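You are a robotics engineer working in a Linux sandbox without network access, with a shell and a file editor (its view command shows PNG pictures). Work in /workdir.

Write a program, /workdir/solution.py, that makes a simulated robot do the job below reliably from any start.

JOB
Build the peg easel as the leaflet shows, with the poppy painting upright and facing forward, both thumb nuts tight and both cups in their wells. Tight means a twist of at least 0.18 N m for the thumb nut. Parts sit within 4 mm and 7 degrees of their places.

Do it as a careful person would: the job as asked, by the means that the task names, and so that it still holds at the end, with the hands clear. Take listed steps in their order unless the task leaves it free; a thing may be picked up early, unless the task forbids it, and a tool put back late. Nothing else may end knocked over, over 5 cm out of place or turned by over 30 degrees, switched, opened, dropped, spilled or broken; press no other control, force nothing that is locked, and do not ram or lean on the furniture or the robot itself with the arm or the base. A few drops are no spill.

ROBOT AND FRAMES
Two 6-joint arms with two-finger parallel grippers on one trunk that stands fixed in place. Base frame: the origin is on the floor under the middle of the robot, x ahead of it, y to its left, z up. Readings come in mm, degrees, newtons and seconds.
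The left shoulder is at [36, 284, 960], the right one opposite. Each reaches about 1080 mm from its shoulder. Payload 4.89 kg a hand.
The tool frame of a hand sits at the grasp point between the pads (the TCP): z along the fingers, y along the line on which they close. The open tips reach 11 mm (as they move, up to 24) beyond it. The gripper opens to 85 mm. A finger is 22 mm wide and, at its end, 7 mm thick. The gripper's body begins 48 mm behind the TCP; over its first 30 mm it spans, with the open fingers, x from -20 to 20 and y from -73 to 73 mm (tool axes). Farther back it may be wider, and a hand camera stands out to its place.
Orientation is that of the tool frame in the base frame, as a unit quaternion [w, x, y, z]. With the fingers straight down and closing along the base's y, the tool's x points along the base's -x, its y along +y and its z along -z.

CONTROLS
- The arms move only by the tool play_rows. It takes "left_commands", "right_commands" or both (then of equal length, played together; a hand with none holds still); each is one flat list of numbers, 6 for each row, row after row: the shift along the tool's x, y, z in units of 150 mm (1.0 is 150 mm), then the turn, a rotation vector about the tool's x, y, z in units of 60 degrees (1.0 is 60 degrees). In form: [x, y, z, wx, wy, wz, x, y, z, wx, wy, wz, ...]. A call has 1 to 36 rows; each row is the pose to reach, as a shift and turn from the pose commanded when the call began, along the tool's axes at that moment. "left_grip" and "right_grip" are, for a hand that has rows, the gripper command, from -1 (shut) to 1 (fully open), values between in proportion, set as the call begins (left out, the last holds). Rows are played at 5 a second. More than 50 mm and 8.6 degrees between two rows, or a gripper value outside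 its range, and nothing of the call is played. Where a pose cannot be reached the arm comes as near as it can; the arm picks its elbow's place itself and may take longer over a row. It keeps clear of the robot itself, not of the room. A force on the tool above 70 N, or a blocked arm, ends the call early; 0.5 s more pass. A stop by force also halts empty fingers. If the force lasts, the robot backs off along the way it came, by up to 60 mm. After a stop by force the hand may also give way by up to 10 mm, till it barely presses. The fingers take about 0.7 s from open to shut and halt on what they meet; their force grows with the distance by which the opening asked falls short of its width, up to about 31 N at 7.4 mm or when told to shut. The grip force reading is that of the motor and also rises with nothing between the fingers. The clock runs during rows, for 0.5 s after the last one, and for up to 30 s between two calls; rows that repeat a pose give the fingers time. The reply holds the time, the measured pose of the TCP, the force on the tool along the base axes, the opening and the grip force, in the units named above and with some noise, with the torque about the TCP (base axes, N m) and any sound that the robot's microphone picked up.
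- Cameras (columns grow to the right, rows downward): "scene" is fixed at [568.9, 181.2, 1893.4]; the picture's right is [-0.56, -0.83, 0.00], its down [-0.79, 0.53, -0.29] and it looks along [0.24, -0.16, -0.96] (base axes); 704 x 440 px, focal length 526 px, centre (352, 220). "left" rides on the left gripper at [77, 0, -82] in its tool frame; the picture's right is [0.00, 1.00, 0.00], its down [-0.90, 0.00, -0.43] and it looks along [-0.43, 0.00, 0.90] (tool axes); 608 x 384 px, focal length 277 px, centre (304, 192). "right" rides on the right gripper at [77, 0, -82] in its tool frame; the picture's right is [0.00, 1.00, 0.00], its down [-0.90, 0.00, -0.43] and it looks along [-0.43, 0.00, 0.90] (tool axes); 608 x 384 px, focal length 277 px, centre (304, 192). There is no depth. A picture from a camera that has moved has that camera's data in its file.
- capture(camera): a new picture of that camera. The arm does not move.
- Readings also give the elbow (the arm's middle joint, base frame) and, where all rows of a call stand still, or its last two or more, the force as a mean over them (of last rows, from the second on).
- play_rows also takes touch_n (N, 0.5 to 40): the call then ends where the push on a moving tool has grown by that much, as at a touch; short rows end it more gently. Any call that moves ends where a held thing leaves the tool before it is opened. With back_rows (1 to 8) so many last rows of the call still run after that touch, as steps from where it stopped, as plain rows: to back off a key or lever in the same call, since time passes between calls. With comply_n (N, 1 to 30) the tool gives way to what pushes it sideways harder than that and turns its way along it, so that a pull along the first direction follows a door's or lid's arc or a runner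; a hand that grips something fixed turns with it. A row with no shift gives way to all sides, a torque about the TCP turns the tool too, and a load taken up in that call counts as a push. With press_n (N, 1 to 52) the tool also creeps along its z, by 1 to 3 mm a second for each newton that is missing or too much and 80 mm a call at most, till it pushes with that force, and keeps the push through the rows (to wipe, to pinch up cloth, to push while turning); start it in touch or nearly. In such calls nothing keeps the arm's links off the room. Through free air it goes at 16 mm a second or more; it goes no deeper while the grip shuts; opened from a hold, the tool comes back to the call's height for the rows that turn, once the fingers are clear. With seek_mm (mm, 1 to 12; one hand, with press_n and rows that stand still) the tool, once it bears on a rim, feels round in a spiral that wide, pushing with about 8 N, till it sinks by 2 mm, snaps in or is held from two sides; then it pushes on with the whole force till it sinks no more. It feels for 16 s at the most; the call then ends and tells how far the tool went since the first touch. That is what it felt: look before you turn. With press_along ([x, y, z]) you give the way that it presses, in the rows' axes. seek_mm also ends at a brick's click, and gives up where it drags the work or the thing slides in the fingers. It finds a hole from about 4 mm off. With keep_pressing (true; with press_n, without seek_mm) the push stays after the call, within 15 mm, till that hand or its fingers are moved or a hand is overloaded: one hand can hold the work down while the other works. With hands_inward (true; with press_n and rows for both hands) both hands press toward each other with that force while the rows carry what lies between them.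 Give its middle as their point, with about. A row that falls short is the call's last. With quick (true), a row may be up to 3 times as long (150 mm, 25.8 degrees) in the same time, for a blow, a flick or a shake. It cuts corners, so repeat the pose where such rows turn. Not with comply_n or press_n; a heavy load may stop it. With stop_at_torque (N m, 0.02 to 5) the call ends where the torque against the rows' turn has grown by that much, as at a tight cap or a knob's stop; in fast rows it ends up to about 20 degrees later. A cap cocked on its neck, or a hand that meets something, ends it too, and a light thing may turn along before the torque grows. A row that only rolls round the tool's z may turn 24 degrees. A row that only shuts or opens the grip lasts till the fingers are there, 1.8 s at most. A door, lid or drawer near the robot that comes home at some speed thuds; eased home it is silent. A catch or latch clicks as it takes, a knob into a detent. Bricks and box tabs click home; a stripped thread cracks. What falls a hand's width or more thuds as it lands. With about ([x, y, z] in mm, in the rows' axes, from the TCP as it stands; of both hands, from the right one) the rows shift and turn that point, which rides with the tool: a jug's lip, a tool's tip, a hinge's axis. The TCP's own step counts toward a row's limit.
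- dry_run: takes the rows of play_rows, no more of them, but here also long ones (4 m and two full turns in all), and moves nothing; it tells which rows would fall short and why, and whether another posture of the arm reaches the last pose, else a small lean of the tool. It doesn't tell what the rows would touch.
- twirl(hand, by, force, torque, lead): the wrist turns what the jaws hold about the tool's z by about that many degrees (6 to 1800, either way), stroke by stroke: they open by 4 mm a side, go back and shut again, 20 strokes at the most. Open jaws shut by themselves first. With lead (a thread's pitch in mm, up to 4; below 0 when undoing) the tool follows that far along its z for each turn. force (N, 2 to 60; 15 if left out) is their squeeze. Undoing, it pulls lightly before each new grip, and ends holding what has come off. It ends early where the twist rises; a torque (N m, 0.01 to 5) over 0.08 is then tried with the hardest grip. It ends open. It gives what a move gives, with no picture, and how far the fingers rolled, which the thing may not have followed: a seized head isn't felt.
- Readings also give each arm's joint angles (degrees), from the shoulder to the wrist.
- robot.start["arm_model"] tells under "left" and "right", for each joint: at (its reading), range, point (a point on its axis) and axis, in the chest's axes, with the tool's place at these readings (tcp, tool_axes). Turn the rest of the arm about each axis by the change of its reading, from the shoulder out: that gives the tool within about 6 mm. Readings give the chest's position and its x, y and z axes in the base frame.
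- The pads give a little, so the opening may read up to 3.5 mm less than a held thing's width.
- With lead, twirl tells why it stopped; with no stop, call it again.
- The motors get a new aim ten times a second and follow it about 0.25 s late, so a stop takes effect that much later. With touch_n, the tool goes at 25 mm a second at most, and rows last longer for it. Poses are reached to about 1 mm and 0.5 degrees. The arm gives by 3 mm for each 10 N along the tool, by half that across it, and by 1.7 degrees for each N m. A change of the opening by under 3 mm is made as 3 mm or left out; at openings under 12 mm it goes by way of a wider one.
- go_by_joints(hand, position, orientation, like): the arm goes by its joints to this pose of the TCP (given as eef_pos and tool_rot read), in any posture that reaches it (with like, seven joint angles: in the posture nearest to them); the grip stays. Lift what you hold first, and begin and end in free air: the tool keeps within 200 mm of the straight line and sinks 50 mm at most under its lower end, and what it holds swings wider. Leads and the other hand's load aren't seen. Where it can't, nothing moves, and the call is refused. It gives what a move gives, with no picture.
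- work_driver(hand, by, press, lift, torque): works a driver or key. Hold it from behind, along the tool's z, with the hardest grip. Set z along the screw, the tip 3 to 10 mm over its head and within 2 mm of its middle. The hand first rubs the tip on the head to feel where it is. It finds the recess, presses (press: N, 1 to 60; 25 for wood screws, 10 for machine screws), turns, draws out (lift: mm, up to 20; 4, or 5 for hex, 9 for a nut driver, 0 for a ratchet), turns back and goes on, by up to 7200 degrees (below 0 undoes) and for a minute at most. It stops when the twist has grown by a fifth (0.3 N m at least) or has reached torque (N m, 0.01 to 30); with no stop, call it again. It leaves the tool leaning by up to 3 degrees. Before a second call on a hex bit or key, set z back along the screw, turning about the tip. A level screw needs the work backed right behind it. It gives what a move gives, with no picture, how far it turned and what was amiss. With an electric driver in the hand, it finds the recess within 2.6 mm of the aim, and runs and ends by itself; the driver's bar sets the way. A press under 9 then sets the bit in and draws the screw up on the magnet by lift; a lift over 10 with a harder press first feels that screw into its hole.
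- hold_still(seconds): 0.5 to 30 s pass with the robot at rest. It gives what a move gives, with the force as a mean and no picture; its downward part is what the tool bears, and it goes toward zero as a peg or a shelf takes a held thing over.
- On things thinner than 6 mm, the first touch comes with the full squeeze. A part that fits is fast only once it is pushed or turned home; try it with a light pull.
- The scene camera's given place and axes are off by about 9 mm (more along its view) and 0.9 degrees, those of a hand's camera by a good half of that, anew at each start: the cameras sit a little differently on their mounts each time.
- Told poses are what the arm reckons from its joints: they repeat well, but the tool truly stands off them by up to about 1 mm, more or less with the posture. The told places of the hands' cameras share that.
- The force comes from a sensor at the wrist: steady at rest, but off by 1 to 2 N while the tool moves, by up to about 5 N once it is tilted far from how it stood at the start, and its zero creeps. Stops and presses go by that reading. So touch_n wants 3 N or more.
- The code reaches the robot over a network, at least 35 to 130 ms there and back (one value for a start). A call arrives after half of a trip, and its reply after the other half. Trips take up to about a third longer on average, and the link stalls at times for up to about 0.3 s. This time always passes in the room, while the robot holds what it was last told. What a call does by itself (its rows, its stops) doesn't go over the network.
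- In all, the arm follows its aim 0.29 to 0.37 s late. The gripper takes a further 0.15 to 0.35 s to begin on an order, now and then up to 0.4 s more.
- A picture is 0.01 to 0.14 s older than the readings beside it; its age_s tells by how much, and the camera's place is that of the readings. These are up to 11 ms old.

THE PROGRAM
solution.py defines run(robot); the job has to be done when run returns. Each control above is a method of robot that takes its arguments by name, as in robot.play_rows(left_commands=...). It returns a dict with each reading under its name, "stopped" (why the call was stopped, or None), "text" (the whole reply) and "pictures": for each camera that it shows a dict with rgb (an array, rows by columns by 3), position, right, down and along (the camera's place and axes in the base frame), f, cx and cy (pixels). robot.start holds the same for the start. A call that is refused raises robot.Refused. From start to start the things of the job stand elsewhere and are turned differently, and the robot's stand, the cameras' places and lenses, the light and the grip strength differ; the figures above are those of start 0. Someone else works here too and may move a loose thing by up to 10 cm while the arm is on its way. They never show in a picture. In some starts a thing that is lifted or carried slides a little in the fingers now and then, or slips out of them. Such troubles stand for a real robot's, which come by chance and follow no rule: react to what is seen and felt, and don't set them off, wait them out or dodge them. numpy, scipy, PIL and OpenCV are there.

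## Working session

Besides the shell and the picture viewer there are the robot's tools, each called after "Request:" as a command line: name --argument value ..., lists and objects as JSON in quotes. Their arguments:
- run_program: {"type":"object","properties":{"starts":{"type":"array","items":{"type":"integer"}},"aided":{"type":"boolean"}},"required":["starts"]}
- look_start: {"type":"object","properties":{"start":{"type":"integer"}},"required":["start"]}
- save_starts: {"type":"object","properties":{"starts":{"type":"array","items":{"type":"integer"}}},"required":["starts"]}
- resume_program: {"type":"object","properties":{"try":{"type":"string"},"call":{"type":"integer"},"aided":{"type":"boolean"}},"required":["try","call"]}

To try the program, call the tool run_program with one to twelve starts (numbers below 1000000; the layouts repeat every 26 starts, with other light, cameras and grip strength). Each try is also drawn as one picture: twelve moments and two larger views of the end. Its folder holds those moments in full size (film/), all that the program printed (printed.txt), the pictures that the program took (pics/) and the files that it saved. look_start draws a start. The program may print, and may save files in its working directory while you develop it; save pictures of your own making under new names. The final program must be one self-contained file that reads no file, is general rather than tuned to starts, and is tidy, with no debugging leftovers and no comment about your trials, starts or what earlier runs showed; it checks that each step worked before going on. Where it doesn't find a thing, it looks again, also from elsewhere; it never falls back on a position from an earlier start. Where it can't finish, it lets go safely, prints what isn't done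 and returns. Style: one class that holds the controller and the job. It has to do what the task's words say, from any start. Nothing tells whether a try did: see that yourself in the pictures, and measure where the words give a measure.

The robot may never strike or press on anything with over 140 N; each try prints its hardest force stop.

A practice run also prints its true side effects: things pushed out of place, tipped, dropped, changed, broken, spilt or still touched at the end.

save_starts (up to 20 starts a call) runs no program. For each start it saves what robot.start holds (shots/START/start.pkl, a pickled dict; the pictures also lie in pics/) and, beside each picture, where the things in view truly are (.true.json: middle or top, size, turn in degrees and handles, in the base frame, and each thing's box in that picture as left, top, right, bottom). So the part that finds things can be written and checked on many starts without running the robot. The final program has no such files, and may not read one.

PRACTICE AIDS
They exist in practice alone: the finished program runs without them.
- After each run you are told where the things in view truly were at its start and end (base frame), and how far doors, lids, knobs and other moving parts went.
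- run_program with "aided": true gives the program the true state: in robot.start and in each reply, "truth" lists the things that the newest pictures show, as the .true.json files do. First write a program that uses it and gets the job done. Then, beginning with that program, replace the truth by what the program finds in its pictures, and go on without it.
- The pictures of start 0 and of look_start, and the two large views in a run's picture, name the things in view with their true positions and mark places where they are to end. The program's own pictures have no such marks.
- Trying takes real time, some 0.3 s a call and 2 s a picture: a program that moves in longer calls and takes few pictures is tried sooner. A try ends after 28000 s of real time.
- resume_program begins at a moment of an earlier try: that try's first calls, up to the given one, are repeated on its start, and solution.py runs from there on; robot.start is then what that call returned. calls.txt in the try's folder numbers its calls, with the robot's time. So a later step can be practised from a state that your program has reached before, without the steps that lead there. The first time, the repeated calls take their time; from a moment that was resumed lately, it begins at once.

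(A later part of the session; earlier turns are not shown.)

View /workdir/tmp/v1.png

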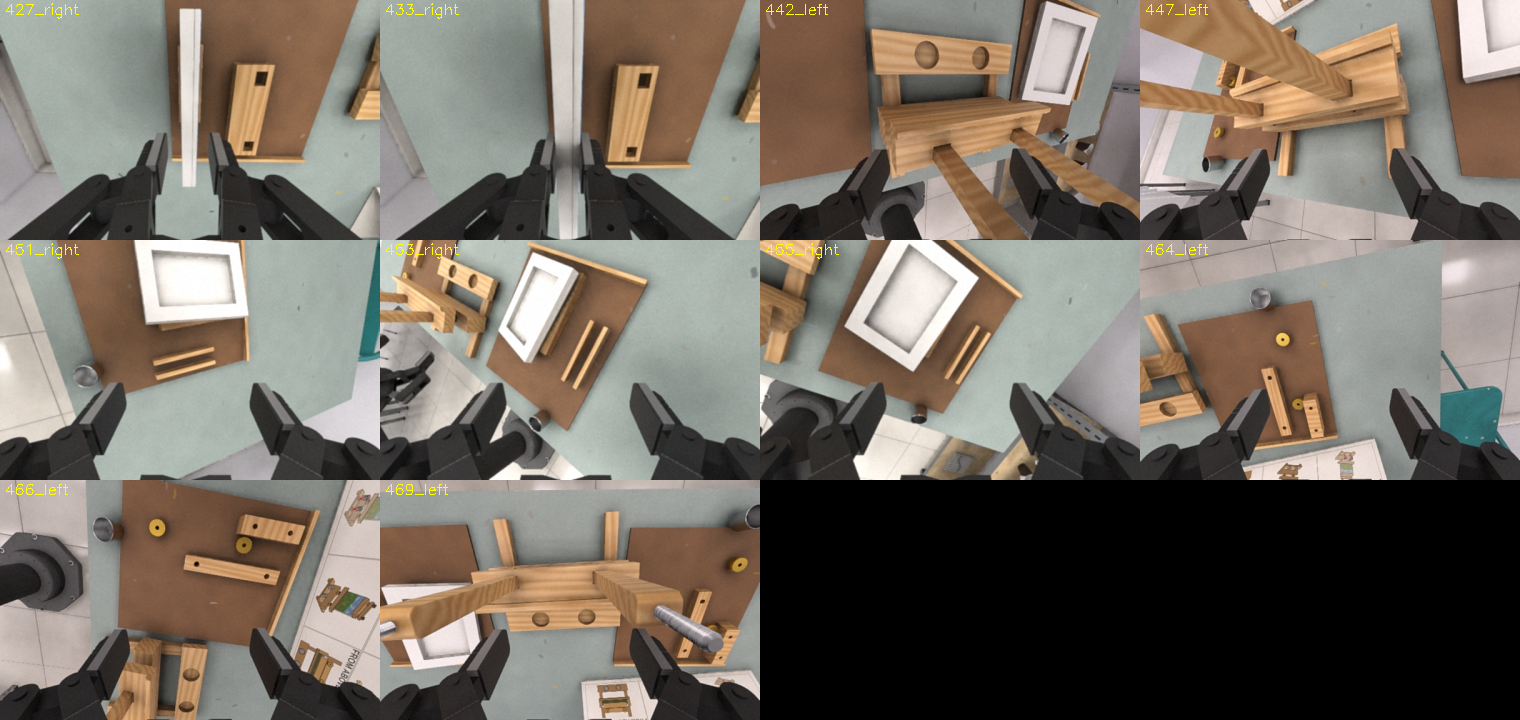

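```bash
cd /workdir; ls; wc -l src/*.py; ls runs | tail -15; df -h . | tail -1
```

```text
__pycache__
dev
pics
runs
shots
solution.py
src
start0
tmp
   442 src/10_head.py
   362 src/20_arm.py
   241 src/30_see.py
   245 src/40_find.py
   198 src/50_look.py
   180 src/60_plan.py
   189 src/70_hand.py
   297 src/75_mount.py
   119 src/77_nut.py
   186 src/80_job.py
  2459 total
063_start5011
064_start5000
064_start5011
065_start2020
065_start2021
065_start2022
065_start2023
065_start2024
065_start2025
065_start2026
065_start2027
065_start2028
065_start2029
065_start2030
065_start5011
/dev/vda        252G   12G   70G  15% /
```

```bash
cd /workdir; cat src/10_head.py
```

```text
"""Builds the peg easel of the leaflet with two arms, their hand cameras and their force sensors.

Lengths are in mm, angles in degrees, poses are 4 x 4 matrices. The base is first set with its front
to the robot, for the uprights and the pegs, and then turned round, so that its top leans into reach.
Parts are found by fitting the edges of their models to the pictures.
"""
from contextlib import contextmanager
from functools import lru_cache
from itertools import dropwhile, islice, product
from types import SimpleNamespace as Record

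import cv2
import numpy as np
from scipy.sparse.csgraph import dijkstra
from scipy.spatial.transform import Rotation

EYE = np.eye(4)
UP = np.array([0.0, 0.0, 1.0])
SIDES = {"left": 1, "right": -1}
OTHER = {"left": "right", "right": "left"}


# ---------------------------------------------------------------- poses

def shift(x=0.0, y=0.0, z=0.0):
    pose = np.eye(4)
    pose[:3, 3] = x, y, z
    return pose


def spin(vector):
    pose = np.eye(4)
    pose[:3, :3] = Rotation.from_rotvec(np.radians(vector)).as_matrix()
    return pose


def turn(axis, degrees):
    return spin(np.eye(3)["xyz".index(axis)] * degrees)


def twist(vector):
    return shift(*vector[:3]) @ spin(vector[3:])


def untwist(pose):
    return np.r_[pose[:3, 3], np.degrees(Rotation.from_matrix(pose[:3, :3]).as_rotvec())]


def inverse(pose):
    return np.linalg.inv(pose)


def carry(pose, points):
    return np.asarray(points, float) @ pose[:3, :3].T + pose[:3, 3]


def length(vectors):
    return np.linalg.norm(vectors, axis=-1)


def unit(vectors):
    vectors = np.asarray(vectors, float)
    return vectors / np.maximum(length(vectors), 1e-9)[..., None]


def frame(origin, z, y):
    """The pose at origin with this z axis, and its y axis as near to y as can be."""
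    pose = np.eye(4)
    z = unit(z)
    x = unit(np.cross(y, z))
    pose[:3] = np.c_[x, np.cross(z, x), z, origin]
    return pose


def angle(a, b):
    return np.degrees(np.arccos(np.clip(unit(a) @ unit(b), -1, 1)))


def apart(a, b):
    """Distance and angle between two poses."""
    step = untwist(inverse(a) @ b)
    return length(step[:3]), length(step[3:])


DOWN = turn("y", 180)


# ---------------------------------------------------------------- solids

def box(low, high, place=EYE):
    low, high = np.array(low, float), np.array(high, float)
    return place @ shift(*(low + high) / 2), (high - low) / 2


def rod(bottom, top, radius, place=EYE):
    return place @ shift(z=(bottom + top) / 2), np.array([radius, radius, (top - bottom) / 2])


def dots(points):
    """Points as balls: rows of centre and radius."""
    return np.c_[points, np.zeros(len(points))]


def ring(radius, count):
    """Points, tangents and outward normals of a circle about z."""
    a = (np.arange(count) + 0.5) * 2 * np.pi / count
    out = np.c_[np.cos(a), np.sin(a), 0 * a]
    return out * radius, np.cross(UP, out), out


def round_hole(place, diameter):
    points, tangents, out = ring(diameter / 2, 12 if diameter < 20 else 28)
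    return carry(place, points), tangents @ place[:3, :3].T, -out @ place[:3, :3].T, place[:3, 2]


def square_hole(place, width, depth):
    points, tangents = [], []
    for quarter, (half, off) in enumerate([(width / 2, depth / 2), (depth / 2, width / 2)] * 2):
        side = place @ turn("z", 90 * quarter)
        points.append(carry(side, [[t * half, -off, 0] for t in (-0.7, -0.25, 0.25, 0.7)]))
        tangents.append(np.tile(side[:3, 0], (4, 1)))
    points, tangents = np.vstack(points), np.vstack(tangents)
    return points, tangents, np.cross(place[:3, 2], tangents), place[:3, 2]


def box_edges(place, half):
    """Rows of point, tangent, both face normals and both face widths along the edges of a box."""
    rows = []
    for k in range(3):
        i, j = (k + 1) % 3, (k + 2) % 3
        count = int(np.clip(half[k] / 2, 3, 44))
        for a, b in ((-1, -1), (-1, 1), (1, -1), (1, 1)):
            for t in (np.arange(count) + 0.5) / count * 2 - 1:
                point = np.zeros(3)
                point[[k, i, j]] = t * (half[k] - 1), a * half[i], b * half[j]
                rows.append(np.r_[carry(place, point), place[:3, k], a * place[:3, i], b * place[:3, j],
                                  2 * half[j], 2 * half[i]])
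    return np.array(rows)


def rod_edges(place, half, eye):
    """The same rows for the rims of a rod and for its sides as seen from eye."""
    radius, height = half[0], half[2]
    points, tangents, out = ring(radius, 24 if radius > 5 else 8)
    sizes = np.tile([2 * height, 2 * radius], (len(out), 1))
    rows = [np.c_[points + s * height * UP, tangents, out, 0 * out + s * UP, sizes] for s in (-1, 1)]
    eye = carry(inverse(place), eye)
    if length(eye[:2]) > radius * 1.05:
        for s in (-1, 1):
            a = np.arctan2(eye[1], eye[0]) + s * np.arccos(radius / length(eye[:2]))
            side = np.array([np.cos(a), np.sin(a), 0])
            to_eye = unit(eye * [1, 1, 0] - radius * side)
            rows += [np.r_[radius * side + z * UP, UP, side + to_eye, side - to_eye, 99, 99][None]
                     for z in np.linspace(1.5 - height, height - 1.5, int(0.8 * height)) if height > 2.5]
    rows = np.vstack(rows)
    rows[:, :12] = (rows[:, :12].reshape(-1, 4, 3) @ place[:3, :3].T).reshape(-1, 12)
    rows[:, :3] += place[:3, 3]
    return rows


def crossing(points, eye, place, half, is_rod=False):
    """At which shares of their way to eye the points enter a solid and leave it."""
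    back = inverse(place)
    start = carry(back, points)
    way = carry(back, eye) - start
    way[np.abs(way) < 1e-9] = 1e-9
    a, b = (-half - start) / way, (half - start) / way
    enter, leave = np.minimum(a, b).max(1), np.maximum(a, b).min(1)
    if is_rod:
        square = (way[:, :2] ** 2).sum(1)
        middle = -(start[:, :2] * way[:, :2]).sum(1) / square
        chord = np.sqrt(np.maximum(middle ** 2 - ((start[:, :2] ** 2).sum(1) - half[0] ** 2) / square, 0))
        enter, leave = np.maximum(enter, middle - chord), np.minimum(leave, middle + chord)
    return np.maximum(enter, 0), np.minimum(leave, 1)


def hidden(points, eye, place, half, is_rod=False):
    """Which points the solid hides from eye."""
    return np.less(*crossing(points, eye, place, half - 0.25, is_rod))


def gleaming(points, eye, up):
    """Which points are hidden by a cup where it looks grey: in its mouth and where it mirrors what is above."""
    enter, leave = crossing(points, eye, *CUP.solids[0])
    surface, sight = points + leave[:, None] * (eye - points), unit(points - eye)
    normals = np.where(np.abs(surface[:, 2:] - 15) > 14.9, UP, unit(surface * [1, 1, 0]))
    mirrored = sight - 2 * (sight * normals).sum(1)[:, None] * normals
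    return (enter < leave) & ((surface[:, 2] > 29.9) | ((mirrored * up).sum(1) > 0))


def distances(points, place, half, is_rod=False):
    """Distances from a solid's surface, negative inside."""
    local = np.abs((points - place[:3, 3]) @ place[:3, :3])
    over = np.stack([length(local[..., :2]) - half[0], local[..., 2] - half[2]], -1) if is_rod else local - half
    return length(np.maximum(over, 0)) + np.minimum(over.max(-1), 0)


def resting(attitude, cloud, middle):
    """The pose in this attitude that has middle over the origin and the lowest point of cloud at height 0."""
    return shift(*-carry(attitude, middle)[:2], -carry(attitude, cloud)[:, 2].min()) @ attitude


def shape(name, boxes=(), rods=(), holes=(), rests=(EYE,), lays=(), twins=(EYE,), colour="wood", enough=0.68):
    """A model: its solids, the edges that a picture shows, how it may be found lying (best first), how else
    it can be laid and its equivalent poses."""
    edges, cloud = [np.zeros((0, 14))], []
    for k, (place, half) in enumerate(boxes):
        rows = box_edges(place, half)
        for other in list(boxes[:k]) + list(boxes[k + 1:]):
            rows = rows[distances(rows[:, :3], *other) > 0.3]
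        edges.append(rows)
        cloud += [rows[::3, :3], carry(place, half * (np.indices((2, 2, 2)).reshape(3, -1).T * 2 - 1))]
    for place, half in rods:
        cloud += [carry(place, ring(half[0], 12)[0] + z * half[2] * UP) for z in (-1, 0, 1)]
    cloud = np.vstack(cloud)
    middle = (cloud.min(0) + cloud.max(0)) / 2
    rests, lays = ([resting(attitude, cloud, middle) for attitude in group] for group in (rests, [rests[0], *lays]))
    return Record(name=name, boxes=boxes, rods=rods, holes=holes, edges=np.vstack(edges), cloud=cloud, middle=middle,
                  radius=length(cloud - middle).max(), rests=rests, lays=lays, twins=twins, colour=colour,
                  round=not boxes, solids=[(*s, False) for s in boxes] + [(*s, True) for s in rods], grasps=[],
                  enough=enough)


def outline(model, eye, focal):
    """Points, tangents, outward directions and kinds (0 crease, 1 silhouette, 2 hole) of the visible edges."""
    rows = np.vstack([model.edges] + [rod_edges(place, half, eye) for place, half in model.rods])
    is_open = model is CUP and unit(eye - 30 * UP)[2] > 0.3
    rows = rows[rows[:, 2] < 23] if is_open else rows
    sight = eye - rows[:, :3]
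    facing = np.c_[(sight * rows[:, 6:9]).sum(1), (sight * rows[:, 9:12]).sum(1)]
    pixels = focal * facing * rows[:, 12:] / (sight ** 2).sum(1)[:, None]
    seen = (facing > 0).any(1) & ~((facing > 0).all(1) & (pixels.min(1) < 2.5))
    rows, facing = rows[seen], facing[seen]
    parts = [(rows[:, :3], rows[:, 3:6], rows[:, 6:9] + rows[:, 9:12], 1 - (facing > 0).all(1))]
    for points, tangents, out, normal in model.holes:
        if unit(eye - points[0]) @ normal > 0.3:
            parts.append((points, tangents, out, np.full(len(points), 2)))
    points, tangents, out, kinds = (np.concatenate(p) for p in zip(*parts))
    seen = ~np.any([hidden(points, eye, *solid) for solid in model.solids], axis=0)
    if model is CUP:
        points[kinds < 2, :2] *= 0.962 + 0.0028 * points[kinds < 2, 2:]
    if is_open:
        floor, along, outward = ring(15.45, 28)
        inside = length((floor + (eye - floor) * 29 / (eye[2] - 1))[:, :2]) < 14.5
        seen = np.r_[seen & ((kinds == 2) | (inside.sum() < 9)), inside]
        parts = (points, tangents, out, kinds), (floor + UP, along, outward, np.zeros(len(floor), int))
        points, tangents, out, kinds = (np.concatenate(p) for p in zip(*parts))
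    return points[seen], tangents[seen], out[seen], kinds[seen]


# ---------------------------------------------------------------- the hand

LENS = frame([76.6, 0, -81.6], [-0.4302, 0, 0.9027], [-0.9027, 0, -0.4302])
SIGHT = frame([0, 0, 12], [0, 0, 12] - LENS[:3, 3], [0, 1, 0])
COMPLIANCE = np.array([0.15, 0.15, 0.3])


def tip(gap):
    """How far the fingertips reach beyond the TCP at this opening."""
    return np.sqrt(57.15 ** 2 - (gap / 2 - 6) ** 2) - 33.15


@lru_cache(maxsize=None)
def hand_balls(gap):
    """Rows of centre and radius of balls that fill the hand, in the tool frame."""
    y, z = gap / 2, tip(gap)
    knuckle = -68 - 20 * (gap / 85) ** 2
    finger = [(x, y + 3.5, z - d, 3.5) for x in (-7.5, 0, 7.5) for d in (3.5, 11, 19, 27, 34)]
    finger += [(x, y + t, z, 0) for x in (-11, 11) for t in (0, 7)]
    finger += [(x, y + 7.5, z - d, 6) for x in (-5, 5) for d in (13, 23, 33)]
    finger += [(x, y + 10, z - 48, 11) for x in (-9, 9)] + [(x, y / 2 + 11, z / 2 - 65, 11) for x in (-9, 9)]
    finger += [(0, y + 23, z - 52, 13), (0, y / 2 + 40, (z - 52 + knuckle) / 2, 14), (0, 56, knuckle, 14),
               (0, 13, -68, 21), (0, 22, -88, 22), (84, 7, -98, 19)]
    finger = np.array(finger, float)
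    body = [(0, 0, -d, 42) for d in (122, 148, 175, 205)] + [(0, 0, -242, 64), (0, 0, -265, 62),
                                                             (-44, 0, -102, 25), (55, 0, -115, 10)]
    return np.vstack([finger, finger * [1, -1, 1, 1], body])


def span(gap):
    """Points in the space between the fingers, in the tool frame."""
    return np.array([(0, y * gap, tip(gap) - d) for y in (-0.3, -0.1, 0.1, 0.3) for d in (6, 22, 38)])


# Shares of the shoulder, the elbow and the wrist's three corners in a ball's centre, and its radius.
ARM_BALLS = np.array([(1 - t, t, -1, 1, 0, 100) for t in (0.3, 0.5, 0.7, 0.85, 1)]
                     + [(0, 1 - t, t, 0, 0, min(102 - 48 * t, 92)) for t in np.linspace(0, 1, 10)]
                     + [(0, 0, 1 - t, t, 0, 66) for t in (-0.2, 0.3, 0.65, 1)]
                     + [(0, 0, 0, 1 - t, t, 64) for t in (-0.25, 0.5)])


def finger_mask(gap, lens, picture):
    """Where a hand's picture shows its own fingers."""
    y, z = gap / 2, tip(gap)
    pieces = [[(11.5, y - 0.3, z + 0.5), (11.5, y + 8, z + 0.5), (11.5, y - 0.3, z - 38), (11.5, y + 8, z - 38)],
              [(11, y + 2, z - 6), (11, y + 14, z - 6), (11, y + 2, z - 45), (11, y + 16, z - 45)],
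              [(20, y + 1, z - 38), (20, y + 18, z - 38), (20, 2, -70), (20, 22, -70)],
              [(15, y + 8, z - 38), (15, y + 33, z - 43), (15, 70, -72), (15, y + 8, z - 60)]]
    mask = np.zeros(picture.rgb.shape[:2], np.uint8)
    for piece in pieces:
        corners = np.vstack([piece, np.array(piece) * [-1, 1, 1]])
        for side in (1, -1):
            pixels = project(picture, lens, corners * [1, side, 1])[0]
            cv2.fillConvexPoly(mask, cv2.convexHull(np.int32(np.round(pixels))), 1)
    return mask


def pinch(point, tilt, width, place=EYE, cost=0.0):
    """Both grasps whose fingertips end at point, closing along y and leaning by tilt from -z, in the axes of place."""
    tool = place @ shift(*point) @ turn("y", 180 + tilt) @ shift(z=-tip(width))
    return [Record(pose=tool @ turn("z", roll), width=width, cost=cost) for roll in (0, 180)]


def pinches(place, width, depth, spots, tilts):
    """Grasps on a bar along place's x whose top is at place; spots and tilts map values to their costs."""
    grasps = []
    for spot, spot_cost in spots.items():
        for tilt, tilt_cost in tilts.items():
            sin = np.sin(np.radians(tilt))
            point = [spot - min(depth, 20) / 2 * sin, 0, 11 * abs(sin) - depth]
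            grasps += pinch(point, tilt, width, place, spot_cost + tilt_cost)
    return grasps


def leaning(*tilts, each=0.03):
    return {sign * tilt: each * tilt for tilt in tilts for sign in (1, -1)}


# ---------------------------------------------------------------- the kit

LEAN = 12.0
MAST = shift(0, 14.6, 55) @ turn("x", -LEAN)
FOOTPRINT = np.array([110.0, 103.0, 300.0])
SOCKET_DEPTH = 36.0
UPRIGHT_DEPTH, PEG_HEAD = 16.0, 17.4
BOARD_THICKNESS = 6.0
TABLE_COLOUR = np.array([163.0, 177.0, 173.0])
THREAD_LENGTH, THREAD_PITCH = 7.0, 1.0
NUT_TORQUES = 0.27, 0.24, 0.22
PEG_OPENING, NUT_OPENING, LEDGE_OPENING = 13, 34, 68
STROKE = 167.0
EASY_REACH, FULL_REACH = 800.0, 830.0
STEEP, LEVEL = (45, 60, 72), (65, 80, 90)
ALL_ROUND = [turn("z", a) for a in range(0, 360, 15)]
ON_END = [turn("y", 90), turn("y", -90)]

BASE = shape(
    "base",
    [box((-110, -19, -44.5), (110, 19, 0), MAST), box((-110, -102.5, 16), (110, -54.5, 30))]
    + [box((x - 10.6, -102, 0), (x + 10.6, 102, 16)) for x in (-89.8, 89.8)],
    holes=[square_hole(MAST @ shift(x), 20.7, 16.6) for x in (-60, 60)]
    + [round_hole(shift(x, -78.5, 30), 34.6) for x in (-45, 45)])
UPRIGHT = shape(
    "upright", [box((-10, -8, 0), (10, 8, 240))], [rod(240, 270, 2.5)],
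    [round_hole(turn("x", 90 * s) @ shift(0, 56 * s, 8), 7) for s in (1, -1)],
    rests=[turn("x", -90), turn("y", 90)], lays=[turn("y", 90)], twins=[EYE, turn("z", 180)])
LEDGE = shape(
    "ledge", [box((-110, -27, 0), (110, 27, 20)), box((-110, -27, 20), (110, -17.5, 29))],
    holes=[square_hole(shift(x, 11, z) @ turn("x", a), 20.7, 16.6) for x in (-60, 60) for z, a in ((20, 0), (0, 180))],
    rests=[EYE, turn("x", 169), turn("x", 90), turn("x", -90)], lays=ON_END)
HOLDER = shape(
    "holder", [box((-80, -27, 9), (80, 27, 23)), box((-80, -27, 0), (80, -19.5, 9)), box((-80, 20, 0), (80, 27, 9))],
    holes=[square_hole(shift(x, 11, z) @ turn("x", a), 20.7, 16.6) for x in (-60, 60) for z, a in ((23, 0), (9, 180))],
    rests=[turn("x", a) for a in (0, 180, 90, -90)], lays=ON_END)
RAIL = shape(
    "rail", [box((-80, -12, 0), (80, 12, 16))],
    holes=[round_hole(shift(x, 0, z) @ turn("x", a), 8.6) for x in (-60, 60) for z, a in ((16, 0), (0, 180))],
    rests=[EYE, turn("x", 90)], lays=ON_END, twins=[EYE, turn("z", 180)])
PAINTING = shape("painting", [box((-90, -8, 0), (90, 8, 130))], colour="canvas", enough=0.35)
PEG = shape("peg", rods=[rod(0, PEG_HEAD, 7.7), rod(-23.5, 0, 2.7), rod(-26, -23.5, 1.7)],
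            rests=[turn("y", 90), EYE, turn("y", 180)], twins=ALL_ROUND, colour="red", enough=0.5)
NUT = shape("nut", rods=[rod(5, 14, 12.7), rod(0, 5, 7.7)],
            holes=[round_hole(shift(z=14), 6), round_hole(turn("x", 180), 7.8)],
            rests=[EYE, turn("y", 40), turn("y", 90), turn("y", 180)], lays=[turn("y", 90)], twins=ALL_ROUND,
            colour="brass", enough=0.48)
CUP = shape("cup", rods=[rod(0, 30, 16.6)], holes=[round_hole(shift(z=30), 34.1)],
            rests=[EYE, turn("y", 20), turn("y", 90)], lays=[turn("y", 90)], twins=ALL_ROUND, colour="metal",
            enough=0.55)
BLOCK = shape("peg block", [box((-40.5, -13, 0), (40.5, 13, 30))],
              holes=[round_hole(shift(x, 0, 30), 7) for x in (-27, 27)], enough=0.6)
RACK = shape("rack", [box((-60, y - 6, 0), (60, y + 6, 20)) for y in (-15, 15)])
BOARD = shape("parts board", [box((-150, -130, 0), (150, 130, BOARD_THICKNESS)),
                              box((140, -130, BOARD_THICKNESS), (150, 130, 18))], colour="board", enough=0.58)
STOCK = [(BASE, 1), (BOARD, 2), (LEDGE, 1), (HOLDER, 1), (PAINTING, 1), (UPRIGHT, 2), (RAIL, 1), (BLOCK, 1),
         (CUP, 2), (NUT, 2), (PEG, 2)]

BASE.grasps = (pinches(MAST, 38, 30, {0: 0}, leaning(0, 15, 30))
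               + pinches(shift(0, -78.5, 30), 48, 20, {0: 1}, leaning(0, 15, 30, 45)))
UPRIGHT.grasps = pinches(frame([0, -8, 0], [0, -1, 0], [-1, 0, 0]), 20, 13.5,
                         {65: 0, 80: 0.3, 100: 0.8, 120: 1.5}, leaning(0, 8, 18, 30, each=0.02))
UPRIGHT.grasps += pinches(frame([10, 0, 0], [1, 0, 0], [0, -1, 0]), 16, 16,
                          {80: 2, 110: 2.5}, leaning(0, 20, 40, each=0.02))
for end in (1, -1):
    LEDGE.grasps += pinches(shift(z=20), 54, 17.5, {95 * end: 0}, {end * t: 0.01 * t for t in (20, 30, 40)})
LEDGE.grasps += pinches(shift(z=20), 54, 17.5, {0: 0}, leaning(0, 20))
HOLDER.grasps = pinches(shift(z=23), 54, 20, {0: 0, -15: 0.5, 15: 0.5}, leaning(0, 10, 20, 30))
RAIL.grasps = pinches(shift(z=16), 24, 13.5, {0: 0, -20: 0.5, 20: 0.5}, leaning(0, 15, 30))
for bar, faces in (
        (LEDGE, [(0, 20, 0, 54, 17), (0, 0, 180, 54, 16), (-27, 14.5, 90, 29, 20), (27, 10, -90, 20, 20)]),
        (HOLDER, [(0, 23, 0, 54, 20), (0, 0, 180, 54, 20), (-27, 11.5, 90, 23, 20), (27, 11.5, -90, 23, 20)]),
        (RAIL, [(0, 16, 0, 24, 13.5), (-12, 8, 90, 16, 20)])):
    for (y, z, roll, width, depth), end in product(faces, (1, -1)):
        bar.grasps += pinches(shift(0, y, z) @ turn("x", roll), width, depth,
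                              {end * (bar.cloud[:, 0].max() - 25): 4}, {end * 45: 0})
PAINTING.grasps = pinches(shift(z=130), 16, 17, {0: 0, -15: 0.5, 15: 0.5}, leaning(0, 10, 20, 30))
for tilt in (0, 20, 40, 55, 65, 80):
    PEG.grasps += pinch([min(11 * np.cos(np.radians(tilt)) - 6, 0.5) * (tilt > 45) - 2 * (25 < tilt < 45), 0, 3.5],
                        tilt, 16, cost=0.015 * tilt)
for off, depth in product((0, -5, 5), (6, 4)):
    PEG.grasps += pinch([off, -4, -depth], 0, 44, turn("x", 90), cost=5 - depth / 2)
for (spot, width), tilt in product(((9, 16), (3, 16), (-3, 16), (-13, 5.4)), (70, 90, 110)):
    PEG.grasps += pinch([11 * abs(np.cos(np.radians(tilt))) - 5.5, 0, spot], tilt, width, cost=3 - spot / 15)
PEG.grasps += pinch([-3, 0, 8], 130, 16, cost=3)
NUT.grasps = pinch([0, 0, 3], 0, 26) + pinch([-8, 0, 9], 90, 26, cost=2) + pinch([0, 0, 11.5], 180, 26, cost=2)
for tilt, point in ((25, [-3, 0, 7.2]), (45, [-3, 0, 10.3]), (55, [-3, 0, 11.5]), (135, [-3, 0, 4])):
    NUT.grasps += pinch(point, tilt, 26, cost=1)
NUT_GRASP = pinch([0, 0, 5], 0, 26)[0].pose
for tilt in (0, 10, 20, 35, 50):
    sin = np.sin(np.radians(tilt))
    CUP.grasps += pinch([-8 * sin, 0, 14 + 8 * sin], tilt, 34, cost=0.03 * tilt)
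for tilt, point in ((40, [-5, 0, 12]), (90, [-7, 0, 15]), (130, [-6, 0, 13]), (140, [-5, 0, 14]), (180, [0, 0, 16])):
    CUP.grasps += pinch(point, tilt, 34, cost=2)


# ---------------------------------------------------------------- pictures

def project(picture, lens, points):
    """Pixels and depths of points, seen from the pose lens."""
    local = (np.asarray(points, float) - lens[:3, 3]) @ lens[:3, :3]
    return picture.centre + picture.f * local[..., :2] / np.maximum(local[..., 2:], 1), local[..., 2]


def balanced(rgb, gains):
    """A picture with its colours scaled; burnt-out red or blue is made up from the other two."""
    image = np.float32(rgb * gains)
    guess = image[..., 1:2] ** 1.5 / np.sqrt(image[..., ::-1] + 1)
    return np.minimum(np.where(rgb > 250, np.maximum(image, guess), image), 255)


def sample(image, pixels):
    pixels = np.float32(pixels)
    return cv2.remap(image, pixels[..., 0], pixels[..., 1], cv2.INTER_CUBIC, borderMode=cv2.BORDER_REPLICATE)
```

```bash
cd /workdir; cat src/20_arm.py
```

```text
def blobs(image, radius):
    """By how much each cell outshines all pairs of opposite cells this far away: lines and edges get nothing."""
    padded, (rows, columns) = np.pad(image, radius, mode="edge"), image.shape
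    around = np.array([padded[i:i + rows, j:j + columns] for i, j, _ in np.int32(ring(radius, 24)[0] + radius + 0.5)])
    return image - np.minimum(around[:12], around[12:]).max(0)


class Setback(Exception):
    """A step did not work out."""


TROUBLES = Setback, ArithmeticError, LookupError, ValueError, cv2.error


class EaselBuilder:
    def __init__(self, robot):
        self.robot = robot
        self.reading = dict(robot.start)
        self.random = np.random.default_rng(0)
        self.links = {side: self.measure_links(side) for side in SIDES}
        self.aim = {side: self.tool(side) for side in SIDES}
        self.trim = {side: EYE for side in SIDES}
        self.mount = {side: EYE for side in SIDES}
        self.gains = {side: np.ones(3) for side in SIDES}
        self.held = {side: None for side in SIDES}
        self.things, self.lost, self.trail = [], [], []
        self.base = self.site = self.yaw = None
        self.doubt = self.berth = 0
        self.tasks = self.leaflet()
        self.table = Record(height=740.0, near=None, far=None)

    # ------------------------------------------------------------ kinematics

    def measure_links(self, side):
        model = self.robot.start["arm_model"][side]
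        point, across = np.array(model["point"], float), np.array(model["axis"][1], float)
        flat = point - np.outer(point @ across, across)
        down = np.array(model["tool_axes"][2], float)
        wrist = point[5] + unit(model["axis"][5]) * (unit(model["axis"][5]) @ (point[6] - point[5]))
        return Record(root=point[0] + self.robot.start["chest position"], upper=length(flat[3] - flat[1]),
                      fore=length(flat[4] - flat[3]), offset=(wrist - point[0]) @ across,
                      wrist=length(wrist - point[5]), hand=(model["tcp"] - wrist) @ down,
                      limits=np.delete(np.array(model["range"], float), 2, axis=0))

    def solve_joints(self, side, poses):
        """Joint angles for tool poses, and how many mm of reach are to spare (negative: out of reach)."""
        arm, sign = self.links[side], SIDES[side]
        poses = np.asarray(poses)
        x, z = poses[..., :3, 0], poses[..., :3, 2]
        wrist = poses[..., :3, 3] - arm.hand * z - arm.root
        heading = np.arctan2(wrist[..., 1], wrist[..., 0])
        heading = heading - np.arcsin(np.clip(arm.offset / length(wrist[..., :2]), -1, 1))
        ahead = np.stack([np.cos(heading), np.sin(heading), 0 * heading], -1)
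        across = np.cross(UP, ahead)
        link = unit(np.cross(z, across))
        end = wrist - arm.wrist * link
        out, up = (end * ahead).sum(-1), end[..., 2]
        span = np.hypot(out, up)
        elbow = np.arccos(np.clip((span ** 2 - arm.upper ** 2 - arm.fore ** 2) / (2 * arm.upper * arm.fore), -1, 1))
        shoulder = np.arctan2(out, up) - np.arctan2(arm.fore * np.sin(elbow), arm.upper + arm.fore * np.cos(elbow))
        pitch = shoulder + elbow + np.pi / 2 - np.arctan2((link * ahead).sum(-1), link[..., 2])
        swing = np.arccos(np.clip(-sign * (z * across).sum(-1), -1, 1))
        roll = -sign * np.arctan2((np.cross(x, link) * z).sum(-1), -(link * x).sum(-1))
        joints = np.degrees(np.stack([-sign * heading, shoulder, elbow, pitch, swing, roll], -1))
        joints[..., 3] = (joints[..., 3] + 75) % 360 - 75
        allowed = ((joints > arm.limits[:, 0] + 2.5) & (joints < arm.limits[:, 1] - 2.5)).all(-1)
        allowed &= (joints[..., 2] < 145) & (joints[..., 3] > 25) & (joints[..., 4] > 24) & (joints[..., 4] < 140)
        return joints, np.where(allowed, arm.upper + arm.fore - span - 3, -99.0)

    def skeleton(self, side, joints):
        """The tool's poses at these joint angles, and the ends of the arm's links."""
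        arm, sign = self.links[side], SIDES[side]
        heading, shoulder, elbow, pitch, swing, roll = np.radians(joints).T[..., None]
        ahead = np.cos(heading) * [1, 0, 0] - sign * np.sin(heading) * [0, 1, 0]
        across = np.cos(heading) * [0, 1, 0] + sign * np.sin(heading) * [1, 0, 0]
        upper, fore, link, normal = (np.sin(a) * ahead + np.cos(a) * UP for a in (
            shoulder, shoulder + elbow, shoulder + elbow - pitch + np.pi / 2, shoulder + elbow - pitch + np.pi))
        bend = arm.root + arm.upper * upper
        end = bend + arm.fore * fore
        knuckle = end + arm.offset * across
        z = np.sin(swing) * normal - sign * np.cos(swing) * across
        out = np.cos(swing) * normal + sign * np.sin(swing) * across
        x, y = -np.cos(roll) * link - np.sin(roll) * out, sign * (np.cos(roll) * out - np.sin(roll) * link)
        poses = np.tile(EYE, z.shape[:-1] + (1, 1))
        poses[..., :3, :] = np.stack([x, y, z, knuckle + arm.wrist * link + arm.hand * z], -1)
        return poses, np.stack([arm.root + 0 * bend, bend, end, knuckle, knuckle + arm.wrist * link], -2)

    def arm_balls(self, side, pose):
        """Balls that fill the arm behind the hand."""
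        ends = self.skeleton(side, self.solve_joints(side, pose)[0])[1]
        return np.c_[ARM_BALLS[:, :5] @ ends, ARM_BALLS[:, 5] + self.berth]

    # ------------------------------------------------------------ readings and calls

    def tool(self, side):
        pose = shift(*self.reading[side + "_eef_pos"])
        pose[:3, :3] = Rotation.from_quat(np.roll(self.reading[side + "_tool_rot"], -1)).as_matrix()
        return pose

    def gap(self, side):
        return float(np.clip(self.reading[side + "_finger_gap"], 0, 85))

    def force(self, side):
        return np.array(self.reading[side + "_force"], float)

    def call(self, control, **arguments):
        try:
            reply = getattr(self.robot, control)(**arguments)
        except self.robot.Refused as refusal:
            raise Setback(f"{control} was refused: {refusal}") from None
        self.reading.update(reply)
        for side, thing in self.held.items():
            if thing:
                thing.pose = self.tool(side) @ thing.grip
        return reply

    def play(self, side, poses, gap=None, **options):
        """Plays tool poses as rows, in as many calls as it takes; tells why it stopped, if it did."""
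        poses = list(poses)
        if gap is not None:
            options[side + "_grip"] = float(np.clip(gap / 42.5 - 1, -1, 1))
        while poses:
            rows = np.array([untwist(inverse(self.aim[side]) @ pose) for pose in poses[:36]])
            too_far = np.flatnonzero(length(rows[:, 3:]) > 100)
            rows = rows[:too_far[0]] if len(too_far) else rows
            commands = (rows / [150, 150, 150, 60, 60, 60]).ravel().tolist()
            reply = self.call("play_rows", **{side + "_commands": commands}, **options)
            self.aim[side], poses = poses[len(rows) - 1], poses[len(rows):]
            short = "out of reach" in reply["text"] and max(apart(self.tool(side), self.aim[side])) > 2
            stopped = reply["stopped"]
            if "leant on" in reply["text"]:
                stopped, self.berth = "it leant on something", min(self.berth + 6, 18)
            if stopped or short or "press_n" in options or "comply_n" in options:
                self.aim[side] = self.tool(side)
            if stopped:
                return stopped
            if short:
                raise Setback(f"the {side} hand fell short of its goal")
        return None

    def line(self, side, goal, step=25.0, **options):
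        """Moves the tool straight to goal, by step mm a row."""
        self.make_way(side, [goal])
        start = self.aim[side]
        way = untwist(inverse(start) @ goal)
        count = int(np.ceil(max(length(way[:3]) / step, length(way[3:]) / min(step / 3, 6), 0.5)))
        return self.play(side, [start @ twist(way * (k + 1) / count) for k in range(count)], **options)

    def ease(self, side, free):
        """Takes the push off a tool that has given way under it; free is the force that it read without a push."""
        tool = self.tool(side)
        push = (self.force(side) - free) @ tool[:3, :3]
        self.aim[side] = tool
        if length(push) > 4:
            self.aim[side] = tool @ shift(*-push * COMPLIANCE)
            self.play(side, [tool] * 2)
            self.aim[side] = self.tool(side)

    def set_gap(self, side, gap):
        if gap == 0 or abs(gap - self.gap(side)) > 3:
            self.play(side, [self.aim[side]] * 2, gap)

    # ------------------------------------------------------------ clearance and free moves

    def body(self, side, pose, gap, load=None):
        """Balls that fill an arm with its tool at pose, and points of its load (a model and its grip)."""
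        hand = hand_balls(round(gap))
        balls = [np.c_[carry(pose, hand[:, :3]), hand[:, 3]], self.arm_balls(side, pose)]
        if load:
            balls.append(dots(carry(pose @ load[1], load[0])))
        return np.vstack(balls)

    def load(self, side):
        thing = self.held[side]
        return thing and (carry(inverse(thing.pose), self.cloud(thing)), thing.grip)

    def family(self, thing):
        """A thing with all that is mounted on it."""
        return [thing] + [t for t in self.things if t.seat is not None and thing.model is BASE]

    def cloud(self, thing):
        return np.vstack([carry(self.where(t), t.model.cloud) for t in self.family(thing)])

    def where(self, thing):
        return thing.pose if thing.seat is None else self.base.pose @ thing.seat

    def room(self, balls, without=(), ground=1):
        """The least distance of balls from the things, the leaflet and (times ground) the table and its boards."""
        centres, radii = balls[:, :3], balls[:, 3]
        height = centres[:, 2] - self.table.height
        before = np.maximum(self.table.near - centres[:, 0], 0) if self.table.near else 0
        least = ground * (np.where(before > 0, np.hypot(np.maximum(height, 0), before), height) - radii).min()
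        if self.table.far:
            behind = (self.table.far + 0.55 * height - centres[:, 0]) * 0.87 - radii
            least = min(least, np.maximum(behind, height - 290 - radii).min())
        return self.room_among(balls, without, least, ground)

    def room_among(self, balls, without, least=50.0, ground=1):
        """The least distance of balls from the things, if it is under least."""
        centres, radii = balls[:, :3], balls[:, 3]
        for thing in self.things:
            if any(thing is t for t in without):
                continue
            pose = self.where(thing)
            near = length(centres - carry(pose, thing.model.middle)) - radii - thing.model.radius < least
            if near.any():
                for place, half, is_rod in thing.model.solids:
                    gap = (distances(centres[near], pose @ place, half, is_rod) - radii[near]).min()
                    least = min(least, gap * (ground if thing.model is BOARD else 1))
        return least

    def other_arm(self, side, pose=None):
        """Balls for the other arm and its load, where it is or with its tool at pose."""
        other = OTHER[side]
        balls = self.body(other, self.aim[other] if pose is None else pose, self.gap(other), self.load(other))
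        return balls[(balls[:, 3] > 10) | (np.arange(len(balls)) % 4 == 0)]

    def between(self, balls, other):
        """The least distance between the balls of two arms."""
        some = balls[(balls[:, 3] > 10) | (np.arange(len(balls)) % 4 == 0)]
        return (length(some[:, None, :3] - other[:, :3]) - some[:, 3:] - other[:, 3]).min()

    def free_room(self, side, pose, other, gap=None):
        """The clearance from everything else of an arm and what it holds, or the space between its empty fingers."""
        thing, gap = self.held[side], self.gap(side) if gap is None else gap
        balls = self.body(side, pose, gap, self.load(side) or (span(gap), EYE))
        return min(self.between(balls, other) - 15, self.room(balls, self.family(thing) if thing else ()))

    def arm_room(self, side, poses):
        """How far an arm stays from the other one with its tool at these poses."""
        other = self.other_arm(side)
        return min(self.between(self.body(side, pose, self.gap(side), self.load(side)), other) for pose in poses)

    def make_way(self, side, poses):
        """Sends the other arm aside if this one would come too near to it at one of these poses."""
        if self.arm_room(side, poses) < 10 and not self.park(OTHER[side]) and self.arm_room(side, poses) < 0:
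            raise Setback("the arms block each other")

    def joint_leg(self, side, a, b, step):
        """Tool poses from joints a to joints b, easing in and out."""
        rough = self.skeleton(side, np.linspace(a, b, 9))[0]
        shifts = length(np.diff(rough[:, :3, 3], axis=0))
        turns = np.degrees(np.arccos(np.clip(((rough[1:, :3, :3] * rough[:-1, :3, :3]).sum((1, 2)) - 1) / 2, -1, 1)))
        count = int(np.ceil(8 * max(shifts.max() / step, turns.max() / min(step / 5, 7), 1 / 8)))
        speeds = np.r_[0.35, 0.7, np.ones(count - 1), 0.7, 0.35]
        return self.skeleton(side, a + np.outer(np.cumsum(speeds) / speeds.sum(), b - a))[0]

    def corners(self, side, start, goal):
        """Poses by way of which the tool might get round what stands between start and goal."""
        a, b = self.solve_joints(side, [start, goal])[0]
        poses = [shift(z=h) @ pose @ shift(x, 0, -z) for pose in (start, goal)
                 for x, z, h in ((0, 45, 0), (0, 100, 0), (0, 90, 80), (50, 70, 0))]
        middles = list(self.skeleton(side, np.linspace(a, b, 5)[1:-1])[0])
        rests = [self.rest_pose(side) @ turn("z", roll) for roll in (0, 90, -90)]
        for pose in [start, goal] + middles + rests:
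            inward = unit((self.links[side].root - pose[:3, 3]) * [1, 1, 0])
            moves = (50, 0), (120, 0), (200, 0), (280, 0), (110, 70), (200, 70), (290, 70), (260, 160), (40, 150)
            poses += [shift(*h * UP + d * inward) @ pose for h, d in moves]
        return poses + [pose for hand, pose in self.trail if hand == side][-4:]

    def route(self, side, goal, margin=6):
        """Joint angles of the corners of a clear way to goal, or None. A load keeps low and over the table."""
        start, other, thing = self.aim[side], self.other_arm(side), self.held[side]
        ends = [self.free_room(side, pose, other) for pose in (start, goal)]
        if self.solve_joints(side, goal)[1] < 0 or ends[1] < 0:
            return None

        def is_clear(pose):
            gone = length(pose[:3, 3] - [start[:3, 3], goal[:3, 3]])
            wanted = min(margin, *(0.8 * np.minimum(ends, 15) - 1 + margin / 130 * gone + 0.2 * np.minimum(ends, 0)))
            return self.free_room(side, pose, other) >= wanted

        def is_open(a, b):
            poses = self.joint_leg(side, a, b, 22)
            return all(is_clear(poses[k]) for k in sorted(range(len(poses)), key=lambda k: -((k + 1) & -(k + 1))))

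        joints = self.solve_joints(side, [start, goal])[0]
        if is_open(*joints):
            return joints
        poses = self.corners(side, start, goal)
        spares = self.solve_joints(side, poses)[1]
        poses = [start, goal] + [pose for pose, spare in zip(poses, spares) if spare > 0 and is_clear(pose)]
        joints = self.solve_joints(side, poses)[0]
        costs = length((joints[:, None] - joints) * [1, 1, 0.6, 0.4, 0.4, 0.3]) + 4
        if thing:
            x, _, z = np.array([carry(pose @ thing.grip, thing.model.middle) for pose in poses]).T
            costs += np.clip(self.table.near + 50 - x, 0, 60) + 0.03 * (z - self.table.height)
        tried = set()
        while len(tried) < 300:
            before = dijkstra(costs, indices=0, return_predecessors=True)[1]
            if before[1] < 0:
                return None
            way = [1]
            while way[0]:
                way.insert(0, before[way[0]])
            for leg in [leg for leg in zip(way, way[1:]) if leg not in tried]:
                tried.add(leg)
                if not is_open(*joints[list(leg)]):
                    costs[leg] = np.inf
                    break
            else:
                return joints[way]
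        return None

    def travel(self, side, goal, gap=None):
        """Takes the tool to goal by a clear way, sending the other arm aside if need be."""
        if gap is not None and gap < self.gap(side):
            self.set_gap(side, gap)
            if self.gap(side) > gap + 5:
                self.draw_back(side, 85)
                raise Setback("something stands between the fingers")
        for margin, aside in ((20, False), (20, not self.held[OTHER[side]]), (6, False), (6, True)):
            if aside:
                self.park_other(side)
            way = self.route(side, goal, margin)
            if way is not None:
                break
        else:
            raise Setback(f"no clear way for the {side} hand")
        self.follow(side, way)
        if gap is not None:
            self.set_gap(side, gap)

    def follow(self, side, way):
        """Moves an arm through the corners of a route."""
        for a, b in zip(way, way[1:]):
            self.trail.append((side, self.aim[side]))
            stopped = self.play(side, self.joint_leg(side, a, b, 28 if self.held[side] else 42))
            if stopped:
                raise Setback(f"the {side} arm was stopped: {stopped}")
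            miss = apart(self.tool(side), self.aim[side])[0]
            if miss > 2:
                meant, self.aim[side] = self.aim[side], self.tool(side)
                if miss > 15 or self.line(side, meant, step=8):
                    raise Setback(f"the {side} hand fell short of its goal")

    def rest_pose(self, side):
        return shift(500, 470 * SIDES[side], self.table.height + 300) @ DOWN

    def park(self, side):
        """Takes an arm aside; tells whether it is there."""
        goal = self.rest_pose(side)
        if apart(self.aim[side], goal)[0] < 12:
            return True
        for margin in (20, 6):
            way = self.route(side, goal, margin)
            if way is not None:
                self.follow(side, way)
                return True
        return False

    def park_other(self, side):
        """Takes the other arm aside; if this one is in the way it goes first, or both go back the way they came."""
        for hand, pose in [(side, self.rest_pose(side))] + self.trail[:-17:-1]:
            if self.park(OTHER[side]):
                return
            way = self.route(hand, pose)
            if way is not None:
                self.follow(hand, way)
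        raise Setback("the arms block each other")
```

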